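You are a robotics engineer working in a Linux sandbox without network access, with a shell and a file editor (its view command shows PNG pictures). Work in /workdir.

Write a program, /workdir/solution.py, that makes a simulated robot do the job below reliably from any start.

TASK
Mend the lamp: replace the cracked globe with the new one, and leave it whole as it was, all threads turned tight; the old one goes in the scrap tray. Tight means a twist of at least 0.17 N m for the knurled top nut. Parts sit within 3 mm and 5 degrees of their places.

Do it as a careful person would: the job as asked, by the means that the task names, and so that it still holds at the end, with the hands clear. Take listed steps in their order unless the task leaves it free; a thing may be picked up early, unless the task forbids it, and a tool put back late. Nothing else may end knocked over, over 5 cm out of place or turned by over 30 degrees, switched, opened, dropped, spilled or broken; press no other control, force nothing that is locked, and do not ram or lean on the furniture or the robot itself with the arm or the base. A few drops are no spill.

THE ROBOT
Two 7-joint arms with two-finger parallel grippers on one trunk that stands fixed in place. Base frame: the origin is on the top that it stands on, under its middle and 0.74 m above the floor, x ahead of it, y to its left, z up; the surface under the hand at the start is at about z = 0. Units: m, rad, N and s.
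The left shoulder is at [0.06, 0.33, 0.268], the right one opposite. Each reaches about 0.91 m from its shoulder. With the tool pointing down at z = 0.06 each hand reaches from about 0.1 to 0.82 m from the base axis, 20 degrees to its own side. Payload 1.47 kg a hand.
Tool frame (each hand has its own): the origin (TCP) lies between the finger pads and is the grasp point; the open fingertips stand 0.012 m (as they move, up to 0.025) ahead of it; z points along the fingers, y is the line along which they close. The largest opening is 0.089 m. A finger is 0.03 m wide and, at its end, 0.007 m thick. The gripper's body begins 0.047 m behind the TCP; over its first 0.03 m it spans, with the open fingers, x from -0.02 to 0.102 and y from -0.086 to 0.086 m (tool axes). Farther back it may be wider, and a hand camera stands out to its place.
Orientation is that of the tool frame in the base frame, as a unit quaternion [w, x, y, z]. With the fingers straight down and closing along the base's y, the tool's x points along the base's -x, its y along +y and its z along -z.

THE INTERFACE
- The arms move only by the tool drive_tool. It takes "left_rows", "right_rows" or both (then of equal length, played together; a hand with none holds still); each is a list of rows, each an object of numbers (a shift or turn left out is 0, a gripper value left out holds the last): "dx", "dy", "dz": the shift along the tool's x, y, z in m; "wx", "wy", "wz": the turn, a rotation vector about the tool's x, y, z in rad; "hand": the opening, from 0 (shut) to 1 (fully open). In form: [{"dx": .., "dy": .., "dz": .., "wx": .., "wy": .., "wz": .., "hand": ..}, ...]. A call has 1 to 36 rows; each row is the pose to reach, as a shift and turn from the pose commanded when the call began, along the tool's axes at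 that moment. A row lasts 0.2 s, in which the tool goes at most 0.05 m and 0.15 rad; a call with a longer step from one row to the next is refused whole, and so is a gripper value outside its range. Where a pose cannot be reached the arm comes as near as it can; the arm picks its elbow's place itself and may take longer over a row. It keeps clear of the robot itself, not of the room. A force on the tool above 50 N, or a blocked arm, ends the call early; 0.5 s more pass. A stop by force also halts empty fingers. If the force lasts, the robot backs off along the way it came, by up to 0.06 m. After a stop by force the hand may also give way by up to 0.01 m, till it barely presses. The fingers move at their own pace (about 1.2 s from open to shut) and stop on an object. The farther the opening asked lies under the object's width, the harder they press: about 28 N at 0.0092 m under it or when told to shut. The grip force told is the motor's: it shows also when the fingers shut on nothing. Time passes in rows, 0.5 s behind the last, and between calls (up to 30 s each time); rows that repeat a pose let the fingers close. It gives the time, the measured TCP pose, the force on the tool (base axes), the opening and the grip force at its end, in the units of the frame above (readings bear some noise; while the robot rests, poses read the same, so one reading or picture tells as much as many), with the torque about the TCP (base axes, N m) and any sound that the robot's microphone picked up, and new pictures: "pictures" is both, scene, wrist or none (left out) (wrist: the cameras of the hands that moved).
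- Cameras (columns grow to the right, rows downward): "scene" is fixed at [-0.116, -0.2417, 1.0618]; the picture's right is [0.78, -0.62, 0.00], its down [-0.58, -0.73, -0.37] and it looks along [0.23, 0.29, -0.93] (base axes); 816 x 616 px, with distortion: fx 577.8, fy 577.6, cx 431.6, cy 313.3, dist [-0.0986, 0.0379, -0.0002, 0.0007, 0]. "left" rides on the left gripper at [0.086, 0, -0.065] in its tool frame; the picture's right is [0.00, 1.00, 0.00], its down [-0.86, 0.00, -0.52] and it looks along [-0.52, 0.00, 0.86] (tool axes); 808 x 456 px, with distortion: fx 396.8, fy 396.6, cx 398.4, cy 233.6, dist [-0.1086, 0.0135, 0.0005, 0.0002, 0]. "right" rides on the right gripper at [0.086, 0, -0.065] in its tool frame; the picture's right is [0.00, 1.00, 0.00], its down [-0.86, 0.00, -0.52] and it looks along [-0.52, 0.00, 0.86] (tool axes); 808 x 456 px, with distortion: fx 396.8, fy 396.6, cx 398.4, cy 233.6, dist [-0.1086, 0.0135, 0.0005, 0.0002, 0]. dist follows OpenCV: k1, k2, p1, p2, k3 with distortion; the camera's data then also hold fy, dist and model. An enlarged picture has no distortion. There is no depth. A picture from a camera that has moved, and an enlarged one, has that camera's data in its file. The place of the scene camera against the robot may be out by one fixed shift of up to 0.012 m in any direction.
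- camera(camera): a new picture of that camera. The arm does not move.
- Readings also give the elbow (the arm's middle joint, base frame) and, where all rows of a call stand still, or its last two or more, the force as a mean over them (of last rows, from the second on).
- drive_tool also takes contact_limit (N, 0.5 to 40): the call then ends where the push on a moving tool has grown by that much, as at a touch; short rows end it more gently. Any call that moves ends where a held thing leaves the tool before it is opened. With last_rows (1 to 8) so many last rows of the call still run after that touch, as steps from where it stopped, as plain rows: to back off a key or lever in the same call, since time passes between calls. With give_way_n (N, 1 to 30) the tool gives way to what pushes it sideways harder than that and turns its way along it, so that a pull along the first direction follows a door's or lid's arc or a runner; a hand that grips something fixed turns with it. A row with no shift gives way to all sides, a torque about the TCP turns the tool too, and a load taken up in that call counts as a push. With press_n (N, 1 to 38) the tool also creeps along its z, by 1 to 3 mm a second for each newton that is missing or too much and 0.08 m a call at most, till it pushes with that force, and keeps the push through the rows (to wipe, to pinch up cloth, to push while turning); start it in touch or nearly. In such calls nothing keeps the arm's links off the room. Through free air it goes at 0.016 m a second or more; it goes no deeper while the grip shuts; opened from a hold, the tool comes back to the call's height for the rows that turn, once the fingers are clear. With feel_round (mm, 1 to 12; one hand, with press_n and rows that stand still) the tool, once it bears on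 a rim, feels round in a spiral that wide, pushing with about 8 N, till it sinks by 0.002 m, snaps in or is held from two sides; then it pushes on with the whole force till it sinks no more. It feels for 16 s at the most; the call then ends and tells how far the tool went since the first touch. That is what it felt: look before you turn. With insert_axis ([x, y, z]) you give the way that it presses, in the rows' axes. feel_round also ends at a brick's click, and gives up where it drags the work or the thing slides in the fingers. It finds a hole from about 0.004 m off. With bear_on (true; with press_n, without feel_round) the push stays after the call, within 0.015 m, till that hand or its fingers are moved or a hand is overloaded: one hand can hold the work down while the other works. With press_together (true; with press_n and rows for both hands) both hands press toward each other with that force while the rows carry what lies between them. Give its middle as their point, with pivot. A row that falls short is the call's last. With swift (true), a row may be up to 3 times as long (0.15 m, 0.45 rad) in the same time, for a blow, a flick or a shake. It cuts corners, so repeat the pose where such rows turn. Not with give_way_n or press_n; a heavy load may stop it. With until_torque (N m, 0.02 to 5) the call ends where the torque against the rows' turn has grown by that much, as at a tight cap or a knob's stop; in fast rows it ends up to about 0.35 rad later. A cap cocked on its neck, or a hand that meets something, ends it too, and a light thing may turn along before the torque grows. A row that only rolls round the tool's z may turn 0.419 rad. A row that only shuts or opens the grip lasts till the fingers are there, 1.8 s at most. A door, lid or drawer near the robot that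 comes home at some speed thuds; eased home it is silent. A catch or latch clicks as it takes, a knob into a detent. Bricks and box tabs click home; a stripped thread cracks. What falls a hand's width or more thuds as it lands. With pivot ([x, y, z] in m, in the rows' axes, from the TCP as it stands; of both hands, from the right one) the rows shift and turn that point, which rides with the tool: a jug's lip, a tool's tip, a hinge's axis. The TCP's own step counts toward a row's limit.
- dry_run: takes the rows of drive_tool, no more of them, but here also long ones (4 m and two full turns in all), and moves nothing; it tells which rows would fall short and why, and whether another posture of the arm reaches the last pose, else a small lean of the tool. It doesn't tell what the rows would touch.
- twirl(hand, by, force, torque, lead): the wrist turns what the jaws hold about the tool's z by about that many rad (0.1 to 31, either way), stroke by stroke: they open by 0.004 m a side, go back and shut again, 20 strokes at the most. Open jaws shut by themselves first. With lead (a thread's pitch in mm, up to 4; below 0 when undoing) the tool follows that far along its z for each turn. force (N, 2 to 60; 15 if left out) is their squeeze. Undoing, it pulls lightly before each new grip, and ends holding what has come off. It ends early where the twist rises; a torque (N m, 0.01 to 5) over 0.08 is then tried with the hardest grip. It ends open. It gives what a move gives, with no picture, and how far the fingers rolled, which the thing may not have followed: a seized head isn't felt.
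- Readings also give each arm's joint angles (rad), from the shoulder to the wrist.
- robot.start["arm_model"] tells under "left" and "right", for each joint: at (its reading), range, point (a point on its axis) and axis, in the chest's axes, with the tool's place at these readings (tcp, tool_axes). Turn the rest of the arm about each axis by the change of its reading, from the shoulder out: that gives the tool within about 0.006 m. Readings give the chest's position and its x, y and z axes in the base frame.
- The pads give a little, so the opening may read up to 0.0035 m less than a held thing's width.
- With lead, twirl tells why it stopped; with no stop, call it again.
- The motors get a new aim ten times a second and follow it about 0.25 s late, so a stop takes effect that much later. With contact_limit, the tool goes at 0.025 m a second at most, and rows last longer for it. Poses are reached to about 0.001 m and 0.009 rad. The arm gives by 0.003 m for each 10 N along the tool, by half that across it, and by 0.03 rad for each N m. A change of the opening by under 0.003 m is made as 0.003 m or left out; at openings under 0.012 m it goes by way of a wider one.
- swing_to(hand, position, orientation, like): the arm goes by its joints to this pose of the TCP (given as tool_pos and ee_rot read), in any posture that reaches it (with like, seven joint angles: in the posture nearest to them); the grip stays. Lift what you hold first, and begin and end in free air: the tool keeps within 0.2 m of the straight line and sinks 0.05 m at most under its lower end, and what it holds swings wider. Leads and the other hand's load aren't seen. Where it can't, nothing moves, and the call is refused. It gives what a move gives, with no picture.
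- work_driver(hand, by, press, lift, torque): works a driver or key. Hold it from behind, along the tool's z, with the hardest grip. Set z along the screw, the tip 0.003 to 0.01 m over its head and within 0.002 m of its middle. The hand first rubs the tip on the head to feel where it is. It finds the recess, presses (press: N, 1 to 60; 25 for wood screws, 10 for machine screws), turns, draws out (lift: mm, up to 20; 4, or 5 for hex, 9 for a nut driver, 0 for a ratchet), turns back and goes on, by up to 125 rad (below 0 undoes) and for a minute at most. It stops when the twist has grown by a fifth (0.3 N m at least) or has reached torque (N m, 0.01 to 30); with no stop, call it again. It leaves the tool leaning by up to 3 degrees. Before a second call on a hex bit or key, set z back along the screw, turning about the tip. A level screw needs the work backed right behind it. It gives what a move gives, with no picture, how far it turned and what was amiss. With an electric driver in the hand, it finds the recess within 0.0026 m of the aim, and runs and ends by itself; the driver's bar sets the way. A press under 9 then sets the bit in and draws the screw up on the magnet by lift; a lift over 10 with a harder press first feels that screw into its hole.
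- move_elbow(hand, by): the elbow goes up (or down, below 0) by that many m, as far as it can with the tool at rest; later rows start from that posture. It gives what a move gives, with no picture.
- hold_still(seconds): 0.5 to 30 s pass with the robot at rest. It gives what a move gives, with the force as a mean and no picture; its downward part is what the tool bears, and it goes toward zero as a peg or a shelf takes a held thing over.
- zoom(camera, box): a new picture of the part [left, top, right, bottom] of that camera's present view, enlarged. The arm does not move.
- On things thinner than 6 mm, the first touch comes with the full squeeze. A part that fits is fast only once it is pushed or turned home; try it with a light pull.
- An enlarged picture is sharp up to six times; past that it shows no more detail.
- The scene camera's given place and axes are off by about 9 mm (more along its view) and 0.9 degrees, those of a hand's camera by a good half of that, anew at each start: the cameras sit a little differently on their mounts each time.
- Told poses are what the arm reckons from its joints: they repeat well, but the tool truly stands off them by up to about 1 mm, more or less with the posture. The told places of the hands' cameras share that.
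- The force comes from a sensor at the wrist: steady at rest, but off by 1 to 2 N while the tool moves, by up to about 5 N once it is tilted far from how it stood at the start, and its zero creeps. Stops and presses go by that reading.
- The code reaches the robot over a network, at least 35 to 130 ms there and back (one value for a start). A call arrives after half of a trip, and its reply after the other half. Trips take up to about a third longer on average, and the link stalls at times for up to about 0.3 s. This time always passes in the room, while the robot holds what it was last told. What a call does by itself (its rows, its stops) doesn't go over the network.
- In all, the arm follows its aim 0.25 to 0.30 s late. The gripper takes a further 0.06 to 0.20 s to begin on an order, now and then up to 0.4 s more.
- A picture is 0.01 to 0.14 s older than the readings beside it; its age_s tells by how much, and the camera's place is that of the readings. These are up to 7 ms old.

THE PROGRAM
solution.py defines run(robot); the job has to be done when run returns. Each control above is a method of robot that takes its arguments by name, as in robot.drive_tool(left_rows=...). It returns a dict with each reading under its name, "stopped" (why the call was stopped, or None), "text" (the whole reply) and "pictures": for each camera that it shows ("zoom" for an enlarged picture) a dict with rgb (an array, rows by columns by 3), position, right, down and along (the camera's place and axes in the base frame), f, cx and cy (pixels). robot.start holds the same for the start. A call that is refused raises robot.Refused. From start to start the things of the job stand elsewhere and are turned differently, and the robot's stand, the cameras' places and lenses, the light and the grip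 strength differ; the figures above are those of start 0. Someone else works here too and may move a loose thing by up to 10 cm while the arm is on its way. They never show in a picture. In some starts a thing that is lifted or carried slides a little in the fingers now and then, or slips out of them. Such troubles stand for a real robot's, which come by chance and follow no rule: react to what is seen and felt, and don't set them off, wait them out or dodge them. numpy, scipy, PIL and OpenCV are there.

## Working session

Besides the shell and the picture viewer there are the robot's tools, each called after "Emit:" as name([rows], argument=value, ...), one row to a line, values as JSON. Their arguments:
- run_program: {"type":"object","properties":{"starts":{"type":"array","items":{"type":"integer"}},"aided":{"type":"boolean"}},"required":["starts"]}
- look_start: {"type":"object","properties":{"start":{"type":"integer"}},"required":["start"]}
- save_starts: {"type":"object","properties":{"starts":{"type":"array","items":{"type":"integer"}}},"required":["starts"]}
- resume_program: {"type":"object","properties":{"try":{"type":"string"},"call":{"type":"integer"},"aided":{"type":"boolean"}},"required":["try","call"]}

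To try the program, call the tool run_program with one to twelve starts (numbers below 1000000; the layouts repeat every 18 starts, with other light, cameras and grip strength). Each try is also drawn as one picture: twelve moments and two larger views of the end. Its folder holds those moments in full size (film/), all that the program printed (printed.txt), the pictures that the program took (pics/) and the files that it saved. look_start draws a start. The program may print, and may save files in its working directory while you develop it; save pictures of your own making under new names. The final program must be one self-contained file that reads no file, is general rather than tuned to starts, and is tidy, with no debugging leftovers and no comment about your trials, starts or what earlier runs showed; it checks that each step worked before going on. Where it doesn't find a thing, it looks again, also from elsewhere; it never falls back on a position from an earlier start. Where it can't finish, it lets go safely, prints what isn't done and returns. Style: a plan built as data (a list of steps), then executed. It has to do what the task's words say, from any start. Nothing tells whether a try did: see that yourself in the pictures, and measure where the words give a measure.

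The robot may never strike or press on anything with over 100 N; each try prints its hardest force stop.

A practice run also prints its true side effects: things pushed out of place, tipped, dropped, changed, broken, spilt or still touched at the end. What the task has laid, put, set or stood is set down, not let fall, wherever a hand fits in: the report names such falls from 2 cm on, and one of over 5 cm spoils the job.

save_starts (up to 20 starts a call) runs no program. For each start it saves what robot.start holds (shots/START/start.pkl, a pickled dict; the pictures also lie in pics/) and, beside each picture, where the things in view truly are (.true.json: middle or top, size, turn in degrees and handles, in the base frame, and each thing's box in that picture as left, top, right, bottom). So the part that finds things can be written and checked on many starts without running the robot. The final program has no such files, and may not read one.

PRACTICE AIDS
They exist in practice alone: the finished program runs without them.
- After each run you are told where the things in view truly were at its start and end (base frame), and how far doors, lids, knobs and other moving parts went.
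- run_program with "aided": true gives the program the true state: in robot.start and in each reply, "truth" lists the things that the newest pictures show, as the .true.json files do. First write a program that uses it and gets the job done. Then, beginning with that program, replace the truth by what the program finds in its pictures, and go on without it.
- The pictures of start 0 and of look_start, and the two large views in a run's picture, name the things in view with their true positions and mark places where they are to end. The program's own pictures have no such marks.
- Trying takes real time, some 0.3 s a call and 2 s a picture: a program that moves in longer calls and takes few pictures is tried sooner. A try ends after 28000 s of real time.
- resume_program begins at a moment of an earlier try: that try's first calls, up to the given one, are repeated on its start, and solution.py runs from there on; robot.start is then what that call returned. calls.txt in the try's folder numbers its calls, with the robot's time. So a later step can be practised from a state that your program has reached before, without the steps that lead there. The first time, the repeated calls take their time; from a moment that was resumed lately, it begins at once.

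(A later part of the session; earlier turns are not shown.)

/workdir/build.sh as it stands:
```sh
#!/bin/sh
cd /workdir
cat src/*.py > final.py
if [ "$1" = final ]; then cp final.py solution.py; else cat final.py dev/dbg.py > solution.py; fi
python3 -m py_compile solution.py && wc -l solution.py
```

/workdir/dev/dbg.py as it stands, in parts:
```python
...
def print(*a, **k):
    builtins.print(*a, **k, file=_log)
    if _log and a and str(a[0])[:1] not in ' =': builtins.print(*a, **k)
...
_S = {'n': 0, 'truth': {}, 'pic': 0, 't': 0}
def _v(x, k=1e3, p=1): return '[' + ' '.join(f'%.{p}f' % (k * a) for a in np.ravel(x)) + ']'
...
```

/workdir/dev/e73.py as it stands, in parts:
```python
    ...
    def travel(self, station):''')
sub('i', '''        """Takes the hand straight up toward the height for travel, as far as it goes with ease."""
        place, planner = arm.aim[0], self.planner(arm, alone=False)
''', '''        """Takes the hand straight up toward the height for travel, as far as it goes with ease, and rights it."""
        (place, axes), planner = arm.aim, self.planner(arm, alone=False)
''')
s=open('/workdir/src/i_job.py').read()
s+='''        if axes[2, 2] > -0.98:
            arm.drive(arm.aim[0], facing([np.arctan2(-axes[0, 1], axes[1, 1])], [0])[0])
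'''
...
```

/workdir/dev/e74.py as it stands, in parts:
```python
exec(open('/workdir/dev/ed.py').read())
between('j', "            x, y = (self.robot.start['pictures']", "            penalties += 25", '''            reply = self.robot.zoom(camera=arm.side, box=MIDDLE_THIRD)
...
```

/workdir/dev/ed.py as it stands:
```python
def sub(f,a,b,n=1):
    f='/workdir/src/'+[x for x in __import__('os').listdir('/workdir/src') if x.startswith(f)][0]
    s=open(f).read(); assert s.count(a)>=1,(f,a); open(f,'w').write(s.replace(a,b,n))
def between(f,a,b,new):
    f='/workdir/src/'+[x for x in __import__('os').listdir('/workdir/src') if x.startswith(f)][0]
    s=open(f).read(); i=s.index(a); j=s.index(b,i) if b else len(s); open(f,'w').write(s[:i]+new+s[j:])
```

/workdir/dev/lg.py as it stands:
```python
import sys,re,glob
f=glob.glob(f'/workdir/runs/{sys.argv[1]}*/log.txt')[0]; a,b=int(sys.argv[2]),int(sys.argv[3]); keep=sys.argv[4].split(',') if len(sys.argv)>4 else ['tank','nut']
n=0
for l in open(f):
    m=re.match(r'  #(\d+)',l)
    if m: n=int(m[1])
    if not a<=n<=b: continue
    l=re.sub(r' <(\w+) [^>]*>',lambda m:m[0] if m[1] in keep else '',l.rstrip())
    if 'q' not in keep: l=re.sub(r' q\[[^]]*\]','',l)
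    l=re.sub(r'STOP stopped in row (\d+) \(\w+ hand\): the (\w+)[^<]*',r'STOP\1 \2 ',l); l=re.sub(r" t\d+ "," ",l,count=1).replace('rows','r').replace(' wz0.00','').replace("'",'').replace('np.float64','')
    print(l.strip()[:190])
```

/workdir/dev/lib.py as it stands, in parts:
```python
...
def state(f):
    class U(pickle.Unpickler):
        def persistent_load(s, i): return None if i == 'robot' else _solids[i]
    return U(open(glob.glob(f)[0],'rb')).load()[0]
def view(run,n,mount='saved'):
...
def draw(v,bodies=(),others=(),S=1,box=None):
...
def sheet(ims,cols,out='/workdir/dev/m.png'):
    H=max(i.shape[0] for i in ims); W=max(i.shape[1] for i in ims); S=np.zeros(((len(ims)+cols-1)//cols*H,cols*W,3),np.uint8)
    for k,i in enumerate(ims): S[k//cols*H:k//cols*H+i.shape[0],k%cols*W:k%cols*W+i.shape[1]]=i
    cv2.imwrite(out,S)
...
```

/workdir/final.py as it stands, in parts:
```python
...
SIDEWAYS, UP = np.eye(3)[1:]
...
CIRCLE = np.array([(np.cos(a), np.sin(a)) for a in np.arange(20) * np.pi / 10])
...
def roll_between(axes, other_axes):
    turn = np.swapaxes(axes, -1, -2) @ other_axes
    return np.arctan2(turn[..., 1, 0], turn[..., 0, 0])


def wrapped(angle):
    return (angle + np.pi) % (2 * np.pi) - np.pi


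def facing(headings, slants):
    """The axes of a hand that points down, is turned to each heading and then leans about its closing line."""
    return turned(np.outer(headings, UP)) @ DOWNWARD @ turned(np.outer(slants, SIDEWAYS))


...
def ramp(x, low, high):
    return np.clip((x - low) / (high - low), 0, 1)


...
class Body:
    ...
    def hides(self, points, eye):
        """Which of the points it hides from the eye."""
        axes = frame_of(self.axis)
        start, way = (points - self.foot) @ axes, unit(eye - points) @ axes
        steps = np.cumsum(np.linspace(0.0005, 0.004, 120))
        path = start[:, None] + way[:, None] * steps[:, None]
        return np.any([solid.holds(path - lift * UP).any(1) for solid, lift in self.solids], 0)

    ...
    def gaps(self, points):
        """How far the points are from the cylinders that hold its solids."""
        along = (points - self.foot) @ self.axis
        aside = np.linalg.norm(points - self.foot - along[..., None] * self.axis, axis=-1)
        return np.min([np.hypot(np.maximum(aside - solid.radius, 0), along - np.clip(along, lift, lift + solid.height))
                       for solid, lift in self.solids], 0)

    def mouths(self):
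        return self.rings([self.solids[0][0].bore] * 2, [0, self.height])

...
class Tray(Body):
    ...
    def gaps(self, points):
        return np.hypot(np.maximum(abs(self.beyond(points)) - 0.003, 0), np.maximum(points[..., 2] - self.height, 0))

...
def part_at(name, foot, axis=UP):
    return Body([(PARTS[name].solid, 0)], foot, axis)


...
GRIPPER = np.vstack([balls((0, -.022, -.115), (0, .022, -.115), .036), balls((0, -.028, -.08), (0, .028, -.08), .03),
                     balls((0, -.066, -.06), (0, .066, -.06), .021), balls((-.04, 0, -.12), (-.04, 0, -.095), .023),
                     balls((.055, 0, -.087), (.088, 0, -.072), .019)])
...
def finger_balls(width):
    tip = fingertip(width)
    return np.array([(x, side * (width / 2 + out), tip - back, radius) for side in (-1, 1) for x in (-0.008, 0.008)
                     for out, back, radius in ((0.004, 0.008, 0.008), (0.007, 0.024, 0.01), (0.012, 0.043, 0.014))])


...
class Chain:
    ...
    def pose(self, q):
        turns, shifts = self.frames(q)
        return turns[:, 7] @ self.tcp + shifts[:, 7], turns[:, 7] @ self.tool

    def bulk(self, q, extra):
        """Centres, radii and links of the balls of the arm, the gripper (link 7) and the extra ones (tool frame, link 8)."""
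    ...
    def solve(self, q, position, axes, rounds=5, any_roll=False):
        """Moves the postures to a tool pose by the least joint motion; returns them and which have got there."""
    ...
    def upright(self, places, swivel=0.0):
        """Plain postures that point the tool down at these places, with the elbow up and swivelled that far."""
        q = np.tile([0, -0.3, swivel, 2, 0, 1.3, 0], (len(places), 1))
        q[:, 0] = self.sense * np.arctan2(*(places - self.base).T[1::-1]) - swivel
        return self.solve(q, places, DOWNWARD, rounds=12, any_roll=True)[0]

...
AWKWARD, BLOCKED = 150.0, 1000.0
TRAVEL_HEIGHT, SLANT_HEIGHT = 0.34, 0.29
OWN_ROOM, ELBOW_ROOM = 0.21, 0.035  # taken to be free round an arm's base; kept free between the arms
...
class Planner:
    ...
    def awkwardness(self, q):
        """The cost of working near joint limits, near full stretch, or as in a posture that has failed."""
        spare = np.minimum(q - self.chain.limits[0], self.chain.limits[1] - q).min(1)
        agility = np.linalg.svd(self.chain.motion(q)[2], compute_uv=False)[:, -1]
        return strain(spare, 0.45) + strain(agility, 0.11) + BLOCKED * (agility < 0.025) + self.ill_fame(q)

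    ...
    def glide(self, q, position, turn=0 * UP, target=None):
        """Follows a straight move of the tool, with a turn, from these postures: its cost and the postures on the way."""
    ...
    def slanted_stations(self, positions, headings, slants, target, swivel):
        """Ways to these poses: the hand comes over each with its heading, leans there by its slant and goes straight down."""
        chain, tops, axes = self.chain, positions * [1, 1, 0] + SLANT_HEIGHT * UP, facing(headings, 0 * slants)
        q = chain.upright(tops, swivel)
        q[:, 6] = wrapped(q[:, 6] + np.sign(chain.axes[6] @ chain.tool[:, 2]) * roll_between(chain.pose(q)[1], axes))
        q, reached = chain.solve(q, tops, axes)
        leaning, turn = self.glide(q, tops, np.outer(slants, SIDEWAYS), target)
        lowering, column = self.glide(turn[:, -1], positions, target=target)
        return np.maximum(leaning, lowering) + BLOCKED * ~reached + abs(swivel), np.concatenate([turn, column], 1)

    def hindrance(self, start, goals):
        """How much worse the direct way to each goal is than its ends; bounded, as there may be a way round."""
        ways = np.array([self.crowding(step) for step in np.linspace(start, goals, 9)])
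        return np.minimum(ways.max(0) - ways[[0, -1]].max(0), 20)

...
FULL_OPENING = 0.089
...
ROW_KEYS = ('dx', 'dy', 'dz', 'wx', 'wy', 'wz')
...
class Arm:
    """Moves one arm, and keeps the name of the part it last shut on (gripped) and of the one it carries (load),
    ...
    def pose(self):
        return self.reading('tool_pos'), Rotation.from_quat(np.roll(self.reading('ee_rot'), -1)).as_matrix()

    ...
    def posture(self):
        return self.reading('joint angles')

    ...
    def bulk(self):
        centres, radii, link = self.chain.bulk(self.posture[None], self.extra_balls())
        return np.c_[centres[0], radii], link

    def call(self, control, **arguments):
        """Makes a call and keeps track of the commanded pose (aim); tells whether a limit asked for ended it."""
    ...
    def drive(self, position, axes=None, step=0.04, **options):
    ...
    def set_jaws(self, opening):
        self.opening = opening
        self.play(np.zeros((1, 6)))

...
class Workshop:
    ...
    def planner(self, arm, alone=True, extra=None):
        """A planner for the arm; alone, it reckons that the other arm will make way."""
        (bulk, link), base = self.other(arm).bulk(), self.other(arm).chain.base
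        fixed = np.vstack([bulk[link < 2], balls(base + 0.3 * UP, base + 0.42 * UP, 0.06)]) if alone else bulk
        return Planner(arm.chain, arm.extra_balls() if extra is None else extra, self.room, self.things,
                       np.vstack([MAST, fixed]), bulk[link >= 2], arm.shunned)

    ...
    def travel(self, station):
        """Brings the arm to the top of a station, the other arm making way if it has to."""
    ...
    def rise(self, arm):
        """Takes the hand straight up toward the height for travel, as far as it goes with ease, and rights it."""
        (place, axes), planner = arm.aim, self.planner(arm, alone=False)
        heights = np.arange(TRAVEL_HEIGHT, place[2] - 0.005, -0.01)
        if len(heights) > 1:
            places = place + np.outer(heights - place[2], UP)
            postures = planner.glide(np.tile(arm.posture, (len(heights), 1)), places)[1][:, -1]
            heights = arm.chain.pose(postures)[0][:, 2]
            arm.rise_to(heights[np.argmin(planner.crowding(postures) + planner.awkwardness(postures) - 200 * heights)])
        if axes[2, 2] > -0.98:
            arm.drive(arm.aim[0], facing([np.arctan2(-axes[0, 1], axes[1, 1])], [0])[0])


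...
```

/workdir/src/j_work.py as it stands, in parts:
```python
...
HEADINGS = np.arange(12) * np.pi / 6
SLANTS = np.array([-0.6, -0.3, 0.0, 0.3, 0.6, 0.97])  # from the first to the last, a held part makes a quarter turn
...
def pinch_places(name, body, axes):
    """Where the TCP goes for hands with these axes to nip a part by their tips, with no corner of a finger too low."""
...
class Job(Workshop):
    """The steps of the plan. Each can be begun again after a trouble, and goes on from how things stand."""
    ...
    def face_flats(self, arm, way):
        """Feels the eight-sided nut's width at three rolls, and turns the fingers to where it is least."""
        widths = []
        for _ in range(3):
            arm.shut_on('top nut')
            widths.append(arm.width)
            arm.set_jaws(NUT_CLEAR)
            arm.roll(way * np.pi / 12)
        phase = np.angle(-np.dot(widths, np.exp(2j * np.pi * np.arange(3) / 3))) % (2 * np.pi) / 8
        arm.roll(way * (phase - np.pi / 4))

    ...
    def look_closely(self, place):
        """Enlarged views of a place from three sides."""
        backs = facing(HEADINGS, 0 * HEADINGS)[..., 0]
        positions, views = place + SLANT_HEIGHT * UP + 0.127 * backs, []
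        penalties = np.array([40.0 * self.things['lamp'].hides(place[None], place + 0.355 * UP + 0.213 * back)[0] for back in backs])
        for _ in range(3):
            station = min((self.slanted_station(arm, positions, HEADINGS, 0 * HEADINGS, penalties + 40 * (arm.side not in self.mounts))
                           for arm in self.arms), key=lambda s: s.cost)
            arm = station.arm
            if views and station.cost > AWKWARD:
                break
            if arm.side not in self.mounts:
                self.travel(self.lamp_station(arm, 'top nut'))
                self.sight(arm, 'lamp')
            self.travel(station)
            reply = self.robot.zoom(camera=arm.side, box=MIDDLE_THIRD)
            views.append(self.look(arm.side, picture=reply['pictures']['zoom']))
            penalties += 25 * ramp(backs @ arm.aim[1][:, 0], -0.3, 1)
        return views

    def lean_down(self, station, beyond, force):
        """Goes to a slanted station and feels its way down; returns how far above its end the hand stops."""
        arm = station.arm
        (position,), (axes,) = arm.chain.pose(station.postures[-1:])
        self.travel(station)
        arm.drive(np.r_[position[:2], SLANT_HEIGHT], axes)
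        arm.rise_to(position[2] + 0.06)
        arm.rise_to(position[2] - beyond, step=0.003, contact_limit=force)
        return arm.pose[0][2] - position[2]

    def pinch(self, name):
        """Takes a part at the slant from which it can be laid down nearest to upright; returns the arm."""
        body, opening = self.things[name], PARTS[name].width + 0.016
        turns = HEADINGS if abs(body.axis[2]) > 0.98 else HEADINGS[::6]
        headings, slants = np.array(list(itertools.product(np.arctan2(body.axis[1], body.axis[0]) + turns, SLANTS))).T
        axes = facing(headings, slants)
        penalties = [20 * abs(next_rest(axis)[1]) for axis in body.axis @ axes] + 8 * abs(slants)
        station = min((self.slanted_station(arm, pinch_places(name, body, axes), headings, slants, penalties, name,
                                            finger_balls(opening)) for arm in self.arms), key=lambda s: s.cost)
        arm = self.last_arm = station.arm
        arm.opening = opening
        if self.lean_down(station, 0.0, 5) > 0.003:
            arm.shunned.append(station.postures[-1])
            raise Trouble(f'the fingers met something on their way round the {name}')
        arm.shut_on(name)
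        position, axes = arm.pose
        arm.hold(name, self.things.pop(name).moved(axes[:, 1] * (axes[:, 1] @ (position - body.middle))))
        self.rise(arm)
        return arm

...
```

```bash
cd /workdir && python3 dev/lg.py 044_start1047 0 192 cowl,q | cut -c1-230
```

```text
==== step 3 set the cowl aside at call 174
retrieve cowl bench
locate cowl
travel left cost 0.8
#175 l swing  p[203.5 -113.7 290.1] e[-0.4 0.1 0.1] r[-3 1 -4] w73.5/0 F[-0.1 0.0 0.6] T-0.01 q[1.19 -0.04 0.06 1.91 0.01 1.27 -0.84] like[1.26 -0.04 0.00 1.91 -0.00 1.27 -0.84] <cowl [185 2
#176 zoom {camera: left, box: [269, 138, 539, 318]}
travel left cost 15.8
#177 l swing  p[157.6 60.5 289.9] e[0.2 0.8 -0.1] r[-4 -1 -2] w73.5/0 F[0.3 0.0 0.4] T-0.01 q[1.22 -0.67 0.00 2.45 0.00 1.36 -2.44]
#178 zoom {camera: left, box: [269, 138, 539, 318]}
travel left cost 18.6
#179 l swing  p[330.9 -113.3 289.8] e[0.0 0.5 -0.2] r[-1 -2 -0] w73.5/0 F[0.2 0.1 0.4] T0.00 q[0.99 0.14 0.03 1.70 -0.00 1.31 -0.02]
#180 zoom {camera: left, box: [269, 138, 539, 318]}
search cowl v[13, 14, 15] 0.15: 0.79[185 19] 0.54[201 104] 0.54[203 103]
travel left cost 0.6
#181 l swing  p[186.3 -108.3 289.9] e[1.4 -0.0 -0.1] r[0 3 -0] w73.5/0 F[0.1 -0.1 0.4] T0.00 q[1.10 -0.08 0.18 1.95 0.02 1.27 -0.29] like[1.29 -0.08 0.00 1.95 -0.00 1.27 -0.28]
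#182 zoom {camera: left, box: [269, 138, 539, 318]}
travel left cost 25.2
#183 l swing  p[75.7 82.1 289.6] e[0.8 -0.1 -0.4] r[1 2 -0] w73.5/0 F[0.3 -0.1 0.4] T0.00 q[1.50 -0.81 0.00 2.52 0.00 1.43 -2.16]
#184 zoom {camera: left, box: [269, 138, 539, 318]}
travel left cost 27.6
#185 l swing  p[184.5 -108.5 290.3] e[-0.4 -0.2 0.3] r[1 -4 -3] w73.5/0 F[-0.1 -0.1 0.3] T0.00 q[1.24 -0.08 0.06 1.95 0.00 1.27 -0.28] like[1.29 -0.08 0.00 1.95 -0.00 1.27 -0.28]
#186 zoom {camera: left, box: [269, 138, 539, 318]}
search cowl v[16, 17, 18] 0.15: 0.76[180 20] 0.56[176 21] 0.51[173 29]
poses cowl v[16, 17, 18] 0.95@[184 21 8]t0h-36 0.52@[183 21 8]t169h157 0.43@[183 22 22]t128h-31 0.37@[174 25 27]t101h-39 0.33@[175 25 27]t100h-30 0.31@[173 26 22]t129h-62
pinch cowl
travel left cost 1036.0
set the cowl aside: the place is out of reach
recover
#187 l r2 wz-0.00  p[184.9 -108.3 340.6] e[-0.0 0.0 0.6] r[-0 -3 -3] w68.8/0 F[0.7 -0.2 0.3] T-0.02 q[1.23 -0.08 0.07 1.81 0.00 1.41 -0.28]
retrieve cowl bench
locate cowl
travel left cost 0.3
#188 l swing  p[184.7 -105.6 290.5] e[0.3 0.3 0.5] r[4 -1 -1] w68.8/0 F[0.1 -0.2 0.4] T0.01 q[1.22 -0.08 0.07 1.96 0.00 1.27 -0.28] like[1.29 -0.09 0.00 1.96 -0.00 1.27 -0.28]
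#189 zoom {camera: left, box: [269, 138, 539, 318]}
travel left cost 25.1
#190 l swing  p[184.6 -105.6 290.6] e[0.2 0.3 0.6] r[1 -1 -1] w68.8/0 F[0.3 -0.3 0.3] T0.00 q[1.22 -0.09 0.07 1.96 0.00 1.27 -0.28] like[1.29 -0.09 0.00 1.96 -0.00 1.27 -0.28]
#191 zoom {camera: left, box: [269, 138, 539, 318]}
travel left cost 25.4
#192 l swing  p[74.0 84.9 290.1] e[-0.4 0.3 0.1] r[-4 1 -0] w68.8/0 F[0.4 -0.3 0.3] T-0.01 q[1.50 -0.83 0.00 2.53 0.01 1.44 -2.16]
```

```bash
cd /workdir && cat > dev/t75.py <<'E'
exec(open('/workdir/dev/lib.py').read())
job=state('/workdir/runs/044_start1047/state_3*')
job.things['cowl']=part_at('cowl',[.184,.021,0])
print({k:(b.foot,getattr(b,'yaw',None)) for k,b in job.things.items()})
ims=[]
for n in (13,14,15,16,17):
    v=view('044_start1047',n); print(v.size,v.f,v.centre); ims.append(cv2.resize(draw(v,[job.things['cowl']]),None,fx=.7,fy=.7))
sheet(ims,3)
body=job.things['cowl']; opening=.069
headings, slants = np.array(list(itertools.product(HEADINGS, SLANTS))).T
axes=facing(headings,slants); P=pinch_places('cowl',body,axes)
for arm in job.arms:
    pl=job.planner(arm,extra=finger_balls(opening))
    for sw in (0,-.8,.8):
        c,q=pl.slanted_stations(P,headings,slants,'cowl',sw)
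        print(arm.side,sw); print(c.reshape(12,6).T.round().astype(int))
hand=np.vstack([GRIPPER,finger_balls(opening)])
for k,b in job.things.items():
    if k in('lamp','tray'):
        g=np.array([(b.gaps(p+hand[:,:3]@a.T)-hand[:,3]).min() for p,a in zip(P,axes)]); print(k); print((g*1e3).reshape(12,6).T.round().astype(int))
E
python3 dev/t75.py
```

```text
{'lamp': (array([ 0.1305, -0.0491, -0.    ]), None), 'tray': (array([0.1365, 0.1515, 0.    ]), np.float64(1.8849555921538759)), 'new globe': (array([ 0.2235, -0.1575,  0.    ]), None), 'top nut': (array([ 0.3054, -0.2103,  0.    ]), None), 'cowl': (array([0.184, 0.021, 0.   ]), None)}
(868, 485) 983.9 [419.4 257.1]
(868, 485) 983.9 [419.4 257.1]
(868, 485) 983.9 [419.4 257.1]
(868, 485) 983.9 [419.4 257.1]
(868, 485) 983.9 [419.4 257.1]
left 0
[[1061 1069 1069 1071 1066 1096 1174 1132 1054 1074 2067 1076]
 [1061 1070 1069 1069 1060 1052 1051 1036 1034 2046 3056 1057]
 [1043 1040 1040 1040 1047 1054 1053 1047 1043 1044 1063 1049]
 [1048 1044 1048 2046 3056 1057 1063 1070 1069 1080 2079 1052]
 [1176 1132 1066 1074 2067 1076 1061 1070 1074 1087 2087 1105]
 [1230 1181 1134 2112 2234 1159 1096 1069 1079 2078 2083 1179]]
left -0.8
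[[1060 1070 1070 1072 1057 1076 1211 1162 1081 2075 2069 1055]
 [1060 1071 1070 1070 1062 1056 1064 1057 1055 3051 2054 1054]
 [1045 1047 1048 1044 1050 1057 1056 1050 1046 3058 1066 1052]
 [1055 1069 1065 2051 2054 1054 1062 1071 1070 2074 2082 1065]
 [1211 1162 1092 1073 2069 1055 1060 1070 1070 2075 2079 2088]
 [1266 1210 1139 2105 2103 1055 1092 1062 1071 2063 2073 2163]]
left 0.8
[[1086 1083 1070 1079 1099 1136 1175 1133 1047 1058 2069 1075]
 [1063 1079 1074 1072 1061 1053 1053 1037 1032 1045 3071 1057]
 [1045 1047 1048 1044 1050 1057 1056 1050 1046 1048 2070 1053]
 [1049 1044 1046 1047 3057 1057 1065 1079 1079 2092 2082 1051]
 [1175 1133 1059 1058 1069 1075 1086 1083 2090 2094 2101 1137]
 [1222 1176 1106 1088 2090 1188 1171 1096 2090 2081 2104 1203]]
right 0
[[1059 1078 2082 1094 1065 1086 1186 1144 1068 1040 1045 1052]
 [1069 1083 2086 2083 1075 1064 1063 1048 1041 1043 1052 1062]
 [1055 1050 1063 1056 1059 1066 1065 1059 1055 1054 1059 1061]
 [1060 1056 1072 1062 1052 1062 1071 1083 2086 2083 1075 1063]
 [1186 1151 2088 1059 1049 1052 1059 1079 2082 1094 1065 1086]
 [1238 1202 2175 1059 1051 1058 1111 1136 2110 2113 1063 1104]]
right -0.8
[[1060 1074 1083 2087 1086 1092 1186 1145 1056 1040 1046 1051]
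 [1072 1078 2085 3119 2079 2088 1067 1051 1042 1044 1053 1063]
 [1058 1054 2065 1065 1063 1070 1069 1063 1059 1058 1063 1065]
 [1054 1064 2072 1058 1053 1063 1074 1078 2085 3091 2079 2087]
 [1195 2165 2088 1047 1046 1051 1060 1074 1091 3081 1086 1092]
 [2252 2205 2157 1029 1042 1042 1100 1069 2081 2093 1087 1113]]
right 0.8
[[1079 1097 3105 1081 1063 1086 1186 1152 1113 1051 1046 1063]
 [1068 1080 4106 2086 1074 1065 1064 1049 1047 1046 1055 1071]
 [1058 1055 3077 1068 1063 1070 1069 1063 1059 1058 1063 1065]
 [1061 1057 3074 2072 1055 1071 1070 1080 3093 2086 1074 1064]
 [1187 1152 3101 2064 1065 1063 1079 1097 1090 1082 1063 1086]
 [1232 1220 2173 2063 2062 1122 1154 1138 1095 1072 1068 1101]]
lamp
[[-22 -36 -36 -33 -21 -14 -10   2  13  -7 -14 -21]
 [-16 -19 -19 -16 -21 -21 -14  -2  -1 -10 -14 -21]
 [-14 -19 -19 -11 -19 -21 -14 -10 -10 -11 -19 -21]
 [-14 -11 -19 -10 -14 -21 -16 -17 -23 -16 -21 -21]
 [-10   0   0  -7 -14 -21 -22 -36 -36 -33 -21 -14]
 [ -8   9  19  -1 -10 -21 -21 -36 -36 -30 -21 -14]]
tray
[[ -9  -1   9  23  27  11   3  -8  -8   0   9 -12]
 [ -3  -1   5  19  22   8   1  -4   1  17  22   4]
 [ -3  -3   2  19  23   5  -3  -3   2  19  23   5]
 [  1  -4   1  17  22   4  -3  -1   5  19  22   8]
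 [  3  -8  -8   5   9  -6  -9  -1   9  23  27  11]
 [  4 -13 -14  -6  -2 -15 -14   0  14  30  33  17]]
```

View /workdir/dev/m.png

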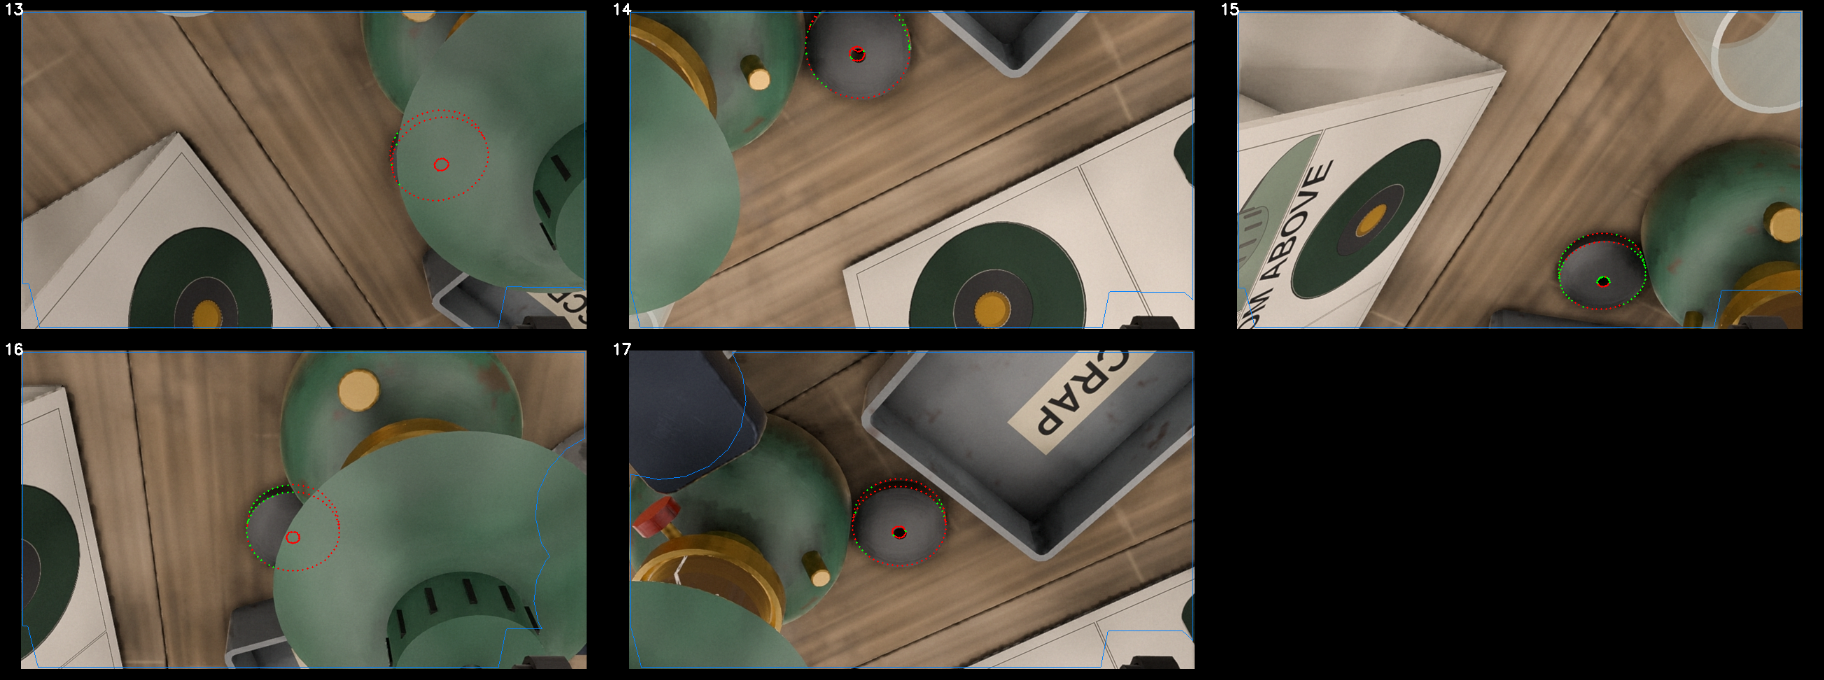

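```bash
cd /workdir && cat > dev/e76.py <<'E'
exec(open('/workdir/dev/ed.py').read())
between('b', '''        """How far the points are from the cylinders''', '    def mouths', '''        """How far the points are from the cylinder that holds it."""
        along = (points - self.foot) @ self.axis
        aside = np.linalg.norm(points - self.foot - along[..., None] * self.axis, axis=-1)
        return np.hypot(np.maximum(aside - self.radius, 0), along - np.clip(along, 0, self.height))

''')
sub('g', 'TRAVEL_HEIGHT, SLANT_HEIGHT = 0.34, 0.29', 'TRAVEL_HEIGHT, SLANT_HEIGHT, RUN_IN = 0.34, 0.29, 0.07')
between('g', '''        """Ways to these poses:''', '    def hindrance', '''        """Ways to these poses: the hand comes to the top with its heading, leans there by its slant,
        goes straight down, and runs in along its fingers."""
        befores = positions - RUN_IN * facing(headings, slants)[..., 2]
        chain, tops, axes = self.chain, befores * [1, 1, 0] + SLANT_HEIGHT * UP, facing(headings, 0 * slants)
        q = chain.upright(tops, swivel)
        q[:, 6] = wrapped(q[:, 6] + np.sign(chain.axes[6] @ chain.tool[:, 2]) * roll_between(chain.pose(q)[1], axes))
        q, reached = chain.solve(q, tops, axes)
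        cost, postures = self.glide(q, tops, np.outer(slants, SIDEWAYS), target)
        for places in (befores, positions):
            leg, steps = self.glide(postures[:, -1], places, target=target)
            cost, postures = np.maximum(cost, leg), np.concatenate([postures, steps], 1)
        return cost + BLOCKED * ~reached + abs(swivel), postures

''')
between('j', '''        """Goes to a slanted station and feels''', '    def pinch(', '''        """Goes to a slanted station and feels its way in; returns how far above its end the hand stops."""
        arm = station.arm
        (position,), (axes,) = arm.chain.pose(station.postures[-1:])
        before = position - RUN_IN * axes[:, 2]
        self.travel(station)
        arm.drive(np.r_[before[:2], SLANT_HEIGHT], axes)
        arm.drive(before)
        arm.drive(position + beyond * axes[:, 2], step=0.003, contact_limit=force)
        return arm.pose[0][2] - position[2]

''')
between('i', '''        """Takes the hand straight up toward''', '''        heights = np.arange''', '''        """Takes the hand straight up toward the height for travel, as far as it goes with ease.
        A slanted hand first backs out along its fingers, and is righted at the top."""
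        (place, axes), planner = arm.aim, self.planner(arm, alone=False)
        slanted = axes[2, 2] > -0.98
        if slanted and place[2] < 0.1:
            place = place - RUN_IN * axes[:, 2]
            arm.drive(place, step=0.02)
''')
sub('i', '''        if axes[2, 2] > -0.98:
            arm.drive(arm.aim[0], facing''', '''        if slanted:
            arm.drive(arm.aim[0], facing''')
between('j', '''        backs = facing(HEADINGS''', '''        for _ in range(3):
            station = min((self.slanted''', '''        backs, around = facing(HEADINGS, 0 * HEADINGS)[..., 0], place + np.c_[0.02 * CIRCLE, np.full(len(CIRCLE), 0.01)]
        positions, views = place + SLANT_HEIGHT * UP + 0.127 * backs, []
        penalties = np.array([100 * self.things['lamp'].hides(around, eye).mean() for eye in positions + 0.065 * UP + 0.086 * backs])
''')
sub('j', 'if views and station.cost > AWKWARD:', 'if views and station.cost > 90:')
sub('j', 'penalties += 25 * ramp(backs @ arm.aim[1][:, 0], -0.3, 1)', 'penalties += 100 * ramp(backs @ arm.aim[1][:, 0], -0.4, 1) ** 2')
sub('j', "turns = HEADINGS if abs(body.axis[2]) > 0.98 else HEADINGS[::6]", "turns = np.linspace(0, 2 * np.pi, 24 if abs(body.axis[2]) > 0.98 else 2, endpoint=False)")
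E
python3 dev/e76.py && ./build.sh && sed -i 's/product(HEADINGS, SLANTS)/product(np.arange(24)*np.pi\/12, SLANTS)/; s/reshape(12,6)/reshape(24,6)/g' dev/t75.py && time python3 dev/t75.py | tail -56 | head -42
```

```text
1939 solution.py
left 0
[[1061 1069 1069 1069 1069 1069 1071 1068 1083 1124 1139 1132 1179 1152 1143 1106 1055 1082 2077 2075 2081 2086 1076 1060]
 [1064 1071 1070 1069 1069 1070 1071 1063 1063 1057 1059 1078 1078 1052 1039 1038 1038 1042 2048 3057 3063 2060 1064 1067]
 [1046 1040 1040 1040 1040 1042 1042 1047 1051 1053 1057 1059 1056 1051 1049 1045 1045 1046 1047 1064 1066 1054 1053 1050]
 [1053 1056 1052 1048 1048 1054 2059 3057 3063 2060 1064 1069 1066 1073 1070 1069 1069 1073 1081 2083 2083 1066 1055 1058]
 [1180 1158 1151 1114 1062 1083 2079 2075 2081 2086 1076 1060 1061 1069 1069 1071 1073 1078 1087 2080 2076 1138 1147 1135]
 [1240 1181 1183 1183 1157 1094 2157 2252 2271 2618 2112 1100 1125 1150 1095 1078 1080 1074 1080 2066 2095 1115 1181 1194]]
left -0.8
[[1061 1070 1070 1070 1070 1070 1072 1067 1065 1074 1100 1130 1180 1182 1174 1137 1081 1082 2060 2059 2077 1071 1063 1055]
 [1063 1072 1071 1071 1070 1071 1072 1064 1064 1058 1063 1083 1093 2062 1052 1052 1051 1048 3050 3075 2061 1063 1061 1066]
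 [1053 1047 1047 1047 1048 1049 1049 1054 1058 1061 1064 1066 1063 1059 1056 1053 1052 1053 3062 2080 1076 1063 1060 1057]
 [1062 2070 1077 1078 1075 1071 2060 3058 2061 1063 1061 1067 1065 1073 1071 1071 1070 1072 1078 2083 2083 2077 1065 1064]
 [1190 1188 1181 1146 1093 1083 2065 2058 2077 1071 1063 1055 1061 1070 1070 1070 1070 1071 1074 2083 2091 2106 2125 1147]
 [2249 1212 1209 1190 1165 1095 2268 2243 2204 2178 1080 1094 1123 1153 1091 1070 1070 1060 1062 1076 2082 2108 2164 2211]]
left 0.8
[[1088 1092 1079 1072 1070 1070 1079 1088 1124 1146 1155 1141 1180 1154 1144 1105 1047 1046 1071 2085 3065 2098 1081 1085]
 [1069 1079 2083 1078 1074 1073 1073 1066 1069 1063 1060 1079 1078 1051 1040 1037 1037 1040 1045 2052 3079 2062 1066 1070]
 [1053 1048 1047 1047 1048 1049 1049 1054 1058 1061 1064 1066 1063 1059 1056 1053 1052 1053 1056 2074 2077 1069 1060 1057]
 [1054 1058 1052 1047 1046 1050 1054 2052 3065 2062 1066 1072 1071 1080 2083 1078 1076 1083 2093 2085 2087 1067 1055 1060]
 [1180 1160 1151 1108 1059 1048 1071 2085 3065 2098 1081 1085 1088 1092 1079 1081 1088 2090 2093 2099 2128 1148 1155 1141]
 [1237 1187 1183 1178 1134 1055 2233 2232 2240 3204 1201 1160 1174 1170 1136 2090 2090 2080 2082 2082 2090 1167 1222 1210]]
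right 0
[[1071 1080 2088 1100 2099 2101 1094 1082 1065 1067 1090 1141 1191 1166 1153 1117 1068 1059 1040 1041 1045 1052 1052 1063]
 [1070 1079 1083 1088 2090 3091 2084 1074 1075 1065 1071 1090 1090 1060 1049 1046 1045 1042 1043 1046 1052 1055 1063 1072]
 [1056 1050 1050 1051 1063 3072 1056 1057 1061 1063 1067 1069 1066 1062 1059 1056 1055 1056 1055 1057 1061 1063 1063 1060]
 [1063 1068 1064 1064 1073 3074 1063 1049 1052 1055 1064 1073 1072 1081 1083 1088 2090 2088 2084 1074 1075 1065 1066 1070]
 [1191 1174 1167 1136 2100 2077 1061 1049 1048 1053 1052 1063 1071 1080 2088 1100 2099 2098 1094 1082 1065 1067 1087 1141]
 [1246 1198 1204 1196 2203 2091 1063 1084 1074 1051 1079 1094 1133 1141 1133 2149 2221 2209 1112 1102 1084 1104 1129 1178]]
right -0.8
[[1060 1072 1074 1081 1085 2101 4085 1092 1084 1089 1083 1142 1192 1167 1153 1107 1056 1053 1037 1030 1034 1041 1041 1052]
 [1072 1076 1078 1081 2085 3120 3109 2097 1092 2092 3084 1098 1095 1062 1050 1046 1043 1043 1044 1047 1053 1054 1062 1071]
 [1060 1055 1055 1055 2069 2076 1068 1062 1065 1068 1072 1073 1071 1066 1064 1060 1059 1061 1060 1062 1065 1067 1067 1065]
 [1066 1071 1071 2076 2074 2073 1057 1047 1053 1054 1062 1071 1072 1076 1078 1081 2085 3091 3113 2097 1092 2092 3078 1076]
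 [1198 1187 2181 2144 2088 2075 1042 1030 1034 1041 1041 1052 1060 1072 1074 1081 1098 1099 3085 1092 1084 1089 1082 1144]
 [1260 2214 2214 2214 2188 2097 1034 1078 1072 1070 1081 1095 1125 1136 1093 1090 2160 2197 2096 1102 1110 1124 1138 1189]]
right 0.8
[[1083 1095 1101 1094 2105 3104 1081 1073 1070 1068 1091 1142 1192 1165 1156 1150 1125 1084 1052 1042 1046 1053 1054 1065]
 [1072 1079 1080 2084 4106 3106 2088 1074 1075 1070 1072 1091 1090 1064 1054 1058 1055 1049 1046 1047 1054 1056 1066 1084]
 [1061 1055 1055 1059 3080 2076 1073 1064 1066 1069 1072 1074 1071 1067 1064 1061 1060 1061 1060 1062 1066 1068 1068 1065]
 [1066 1069 1070 1070 3083 2077 2074 1062 1058 1057 1066 1084 1072 1080 1080 2084 2088 2089 2088 1074 1075 1070 1067 1071]
 [1192 1171 1164 1162 2141 2079 2065 2062 1065 1062 1057 1065 1083 1095 1101 1094 1097 3104 1082 1073 1070 1068 1088 1142]
 [1239 1222 1227 1181 2171 2108 2067 2098 2087 2066 1097 1129 1152 1155 1144 2157 2229 2205 2095 1073 1077 1095 1115 1169]]
real	0m3.360s
user	0m3.379s
sys	0m0.154s
```

```bash
cd /workdir && cat >> dev/lib.py <<'E'
def why(pl,q,target=None):
    c,r,l=pl.chain.bulk(q,pl.extra); out={}
    def add(k,g,which):
        i,j=np.unravel_index(g.argmin(),g.shape); out[k]=f'{g.min()*1e3:.0f}(s{i} L{l[which][j]})'
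    mv=l>=2
    add('fixed',(np.linalg.norm(c[:,mv,None]-pl.fixed[:,:3],axis=-1)-r[mv,None]-pl.fixed[:,3]).min(-1),mv)
    w=mv&((l<8)|(target is None)); add('bench',c[:,w,2]-r[w],w)
    for o,i in ((l>=7,l<=3),((l==5)|(l==6),l<=2)): add('self%d'%l[o][0],(np.linalg.norm(c[:,o,None]-c[:,None,i],axis=-1)-r[o,None]-r[i]).min(-1),o)
    for n,t in pl.things.items():
        w=mv&(l<7) if n==target else mv; add(n,t.gaps(c[:,w])-r[w],w)
    cl,gr=pl.room.gaps(c[:,mv]); add('clutter',cl-r[mv],mv); add('ground',gr-r[mv],mv)
    return ' '.join(f'{k}={v}' for k,v in out.items())+f' awk={pl.awkwardness(q).max():.0f}'
E
cat > dev/t77.py <<'E'
exec(open('/workdir/dev/lib.py').read())
job=state('/workdir/runs/044_start1047/state_3*')
job.things['cowl']=part_at('cowl',[.184,.021,0])
body=job.things['cowl']; opening=.069
headings, slants = np.array(list(itertools.product(np.arange(24)*np.pi/12, SLANTS))).T
axes=facing(headings,slants); P=pinch_places('cowl',body,axes)
for arm in job.arms:
    pl=job.planner(arm,extra=finger_balls(opening))
    for sw in (0,-.8):
        c,q=pl.slanted_stations(P,headings,slants,'cowl',sw)
        for k in np.argsort(c)[:5]: print(arm.side,sw,round(np.degrees(headings[k])),slants[k],c[k].round(),why(pl,q[k],'cowl'))
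E
python3 dev/t77.py
```

```text
left 0 225 -0.3 1038.0 fixed=79(s17 L7) bench=51(s17 L7) self7=181(s8 L7) self5=111(s17 L5) lamp=-10(s17 L7) tray=-3(s17 L8) new globe=92(s17 L7) top nut=182(s17 L7) cowl=124(s17 L6) clutter=17(s4 L7) ground=-32(s2 L4) awk=5
left 0 240 -0.3 1038.0 fixed=62(s17 L7) bench=51(s17 L7) self7=183(s8 L7) self5=95(s16 L5) lamp=-10(s17 L7) tray=1(s17 L8) new globe=107(s17 L8) top nut=194(s17 L7) cowl=124(s17 L6) clutter=26(s5 L7) ground=-50(s2 L4) awk=9
left 0 210 -0.3 1039.0 fixed=80(s17 L7) bench=51(s17 L7) self7=186(s8 L7) self5=130(s17 L5) lamp=-9(s17 L7) tray=-4(s17 L8) new globe=78(s17 L7) top nut=175(s17 L7) cowl=124(s17 L6) clutter=-3(s4 L7) ground=-11(s2 L4) awk=2
left 0 30 0.0 1040.0 fixed=21(s17 L7) bench=63(s17 L7) self7=190(s13 L7) self5=140(s17 L5) lamp=-19(s7 L7) tray=-3(s17 L8) new globe=72(s17 L7) top nut=173(s17 L7) cowl=127(s17 L6) clutter=47(s0 L2) ground=4(s0 L4) awk=2
left 0 45 0.0 1040.0 fixed=41(s17 L7) bench=63(s17 L7) self7=195(s13 L7) self5=140(s17 L5) lamp=-19(s7 L7) tray=-2(s17 L8) new globe=82(s17 L7) top nut=177(s17 L7) cowl=127(s17 L6) clutter=47(s1 L2) ground=4(s0 L4) awk=2
left -0.8 30 0.0 1047.0 fixed=21(s18 L7) bench=63(s19 L7) self7=190(s14 L7) self5=146(s19 L5) lamp=-19(s7 L7) tray=-3(s19 L8) new globe=72(s19 L7) top nut=173(s19 L7) cowl=127(s19 L6) clutter=47(s15 L5) ground=-54(s2 L4) awk=8
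left -0.8 45 0.0 1047.0 fixed=41(s18 L7) bench=63(s19 L7) self7=195(s14 L7) self5=146(s19 L5) lamp=-19(s7 L7) tray=-2(s19 L8) new globe=82(s19 L7) top nut=177(s19 L7) cowl=127(s19 L6) clutter=47(s15 L5) ground=-54(s1 L4) awk=8
left -0.8 15 0.0 1047.0 fixed=8(s18 L7) bench=63(s19 L7) self7=189(s14 L7) self5=146(s19 L5) lamp=-19(s19 L7) tray=-3(s19 L8) new globe=67(s19 L7) top nut=175(s19 L7) cowl=127(s19 L6) clutter=47(s15 L5) ground=-54(s2 L4) awk=8
left -0.8 60 0.0 1048.0 fixed=49(s17 L7) bench=63(s19 L7) self7=206(s14 L7) self5=146(s19 L5) lamp=-19(s7 L7) tray=2(s19 L8) new globe=85(s19 L7) top nut=186(s19 L7) cowl=127(s19 L6) clutter=43(s5 L7) ground=-54(s2 L4) awk=8
left -0.8 255 -0.3 1048.0 fixed=46(s19 L7) bench=51(s19 L7) self7=171(s7 L7) self5=109(s12 L6) lamp=-9(s19 L7) tray=8(s19 L8) new globe=116(s19 L8) top nut=204(s19 L8) cowl=124(s19 L6) clutter=25(s10 L5) ground=-121(s4 L4) awk=14
right 0 270 -0.6 1040.0 fixed=46(s14 L7) bench=19(s14 L7) self7=262(s2 L7) self5=220(s0 L5) lamp=-7(s14 L8) tray=-0(s14 L7) new globe=130(s14 L8) top nut=215(s14 L8) cowl=117(s14 L6) clutter=34(s14 L7) ground=31(s0 L2) awk=0
right 0 285 -0.6 1041.0 fixed=30(s13 L7) bench=19(s14 L7) self7=274(s2 L7) self5=218(s0 L5) lamp=-10(s14 L8) tray=13(s13 L8) new globe=137(s14 L8) top nut=224(s14 L8) cowl=117(s14 L6) clutter=45(s14 L7) ground=31(s0 L2) awk=0
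right 0 255 -0.3 1042.0 fixed=46(s14 L7) bench=51(s14 L7) self7=277(s14 L7) self5=195(s14 L5) lamp=-9(s14 L7) tray=8(s14 L8) new globe=116(s14 L8) top nut=204(s14 L8) cowl=124(s14 L6) clutter=28(s8 L7) ground=30(s0 L2) awk=0
right 0 270 -0.3 1043.0 fixed=33(s14 L7) bench=51(s14 L7) self7=278(s14 L7) self5=196(s14 L5) lamp=-10(s14 L8) tray=17(s14 L8) new globe=125(s14 L7) top nut=211(s14 L8) cowl=124(s14 L6) clutter=34(s14 L7) ground=30(s0 L2) awk=0
right 0 240 -0.3 1045.0 fixed=62(s14 L7) bench=51(s14 L7) self7=278(s14 L7) self5=192(s14 L5) lamp=-10(s14 L7) tray=1(s14 L8) new globe=107(s14 L8) top nut=194(s14 L7) cowl=124(s14 L6) clutter=25(s13 L5) ground=30(s0 L2) awk=0
right -0.8 105 0.6 1030.0 fixed=30(s12 L7) bench=57(s13 L7) self7=246(s2 L7) self5=219(s13 L5) lamp=-10(s13 L8) tray=13(s12 L8) new globe=117(s13 L7) top nut=224(s13 L8) cowl=117(s13 L6) clutter=45(s13 L7) ground=30(s7 L2) awk=3
right -0.8 285 -0.6 1030.0 fixed=30(s12 L7) bench=19(s13 L7) self7=277(s13 L8) self5=219(s13 L5) lamp=-10(s13 L8) tray=13(s12 L8) new globe=137(s13 L8) top nut=224(s13 L8) cowl=117(s13 L6) clutter=45(s13 L7) ground=30(s5 L2) awk=0
right -0.8 300 -0.6 1034.0 fixed=16(s11 L7) bench=19(s13 L7) self7=271(s13 L8) self5=214(s13 L5) lamp=-14(s13 L8) tray=8(s12 L8) new globe=127(s13 L8) top nut=231(s13 L8) cowl=117(s13 L6) clutter=60(s13 L7) ground=30(s4 L2) awk=0
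right -0.8 120 0.6 1034.0 fixed=16(s11 L7) bench=57(s13 L7) self7=269(s2 L7) self5=214(s13 L5) lamp=-14(s13 L8) tray=8(s12 L8) new globe=118(s13 L7) top nut=230(s13 L7) cowl=117(s13 L6) clutter=60(s13 L7) ground=30(s4 L2) awk=0
right -0.8 90 0.97 1034.0 fixed=8(s4 L6) bench=24(s13 L7) self7=157(s2 L7) self5=231(s0 L5) lamp=-1(s13 L8) tray=-12(s12 L8) new globe=137(s13 L8) top nut=221(s13 L8) cowl=111(s13 L6) clutter=34(s13 L7) ground=15(s7 L2) awk=13
```

```bash
cd /workdir && cat > dev/inject.py <<'E'
# dev only: lets parts go at random moments, to exercise the recovery
_I = {'rng': None, 'step': None, 'mode': None}
DROP_P = 0.75
def _mode(arm):
    if _I['rng'] is None: _I['rng'] = np.random.default_rng(int(abs(arm.readings['chest position'][0]) * 1e7 + arm.posture.sum() * 1e4) % 2**31)
    if _I['step'] != _S.get('step'):
        _I['step'] = _S.get('step'); r = _I['rng'].random()
        _I['mode'] = None if r > DROP_P else 'lift' if r < DROP_P / 2 else 'swing'
    return _I['mode']
def _drop(arm, position, axes, n):
    _I['mode'] = None; print(f'INJECT drop of {arm.load} near', _v(position, p=0))
    start, start_axes = arm.aim; turn = Rotation.from_matrix(start_axes.T @ axes).as_rotvec()
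    n = max(n, int(np.linalg.norm(turn) / 0.13) + 1)
    moves = np.outer(np.arange(1, n + 1) / n, np.r_[(position - start) @ start_axes, turn])
    rows = [dict(zip(ROW_KEYS, map(float, m)), hand=0.0 if i < n - 2 else min(1, (arm.width + 0.006) / FULL_OPENING)) for i, m in enumerate(moves)]
    arm.opening = 0.01; arm.aim = position, axes
    with suppress(Trouble): arm.call('drive_tool', **{f'{arm.side}_rows': rows})
    arm.aim = arm.pose; arm.set_jaws(0.0); print('INJECT failed')
_rise0, _swing0 = Job.rise, Arm.swing
def _irise(self, arm):
    if arm.load and arm.load not in self.astray and sys._getframe(1).f_code.co_name == 'take' and _mode(arm) == 'lift':
        p, R = arm.aim; z = p[2] + (0.34 - p[2]) * _I['rng'].uniform(0.4, 1)
        _drop(arm, np.r_[p[:2], z], R, int((z - p[2]) / 0.04) + 1)
    return _rise0(self, arm)
def _iswing(arm, goal):
    if arm.load and _I['mode'] == 'swing' and _I['step'] == _S.get('step'):
        line = np.linspace(arm.posture, goal, 40); P, R = arm.chain.pose(line); k = _I['rng'].integers(0, 28)
        j = k + int(np.sum(np.cumsum(np.linalg.norm(np.diff(P[k:], axis=0), axis=1)) < 0.12))
        if k > 2: _swing0(arm, line[k])
        _drop(arm, P[j], R[j], 4)
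    return _swing0(arm, goal)
Job.rise, Arm.swing = _irise, _iswing
E
./build.sh
```

```text
1939 solution.py
```

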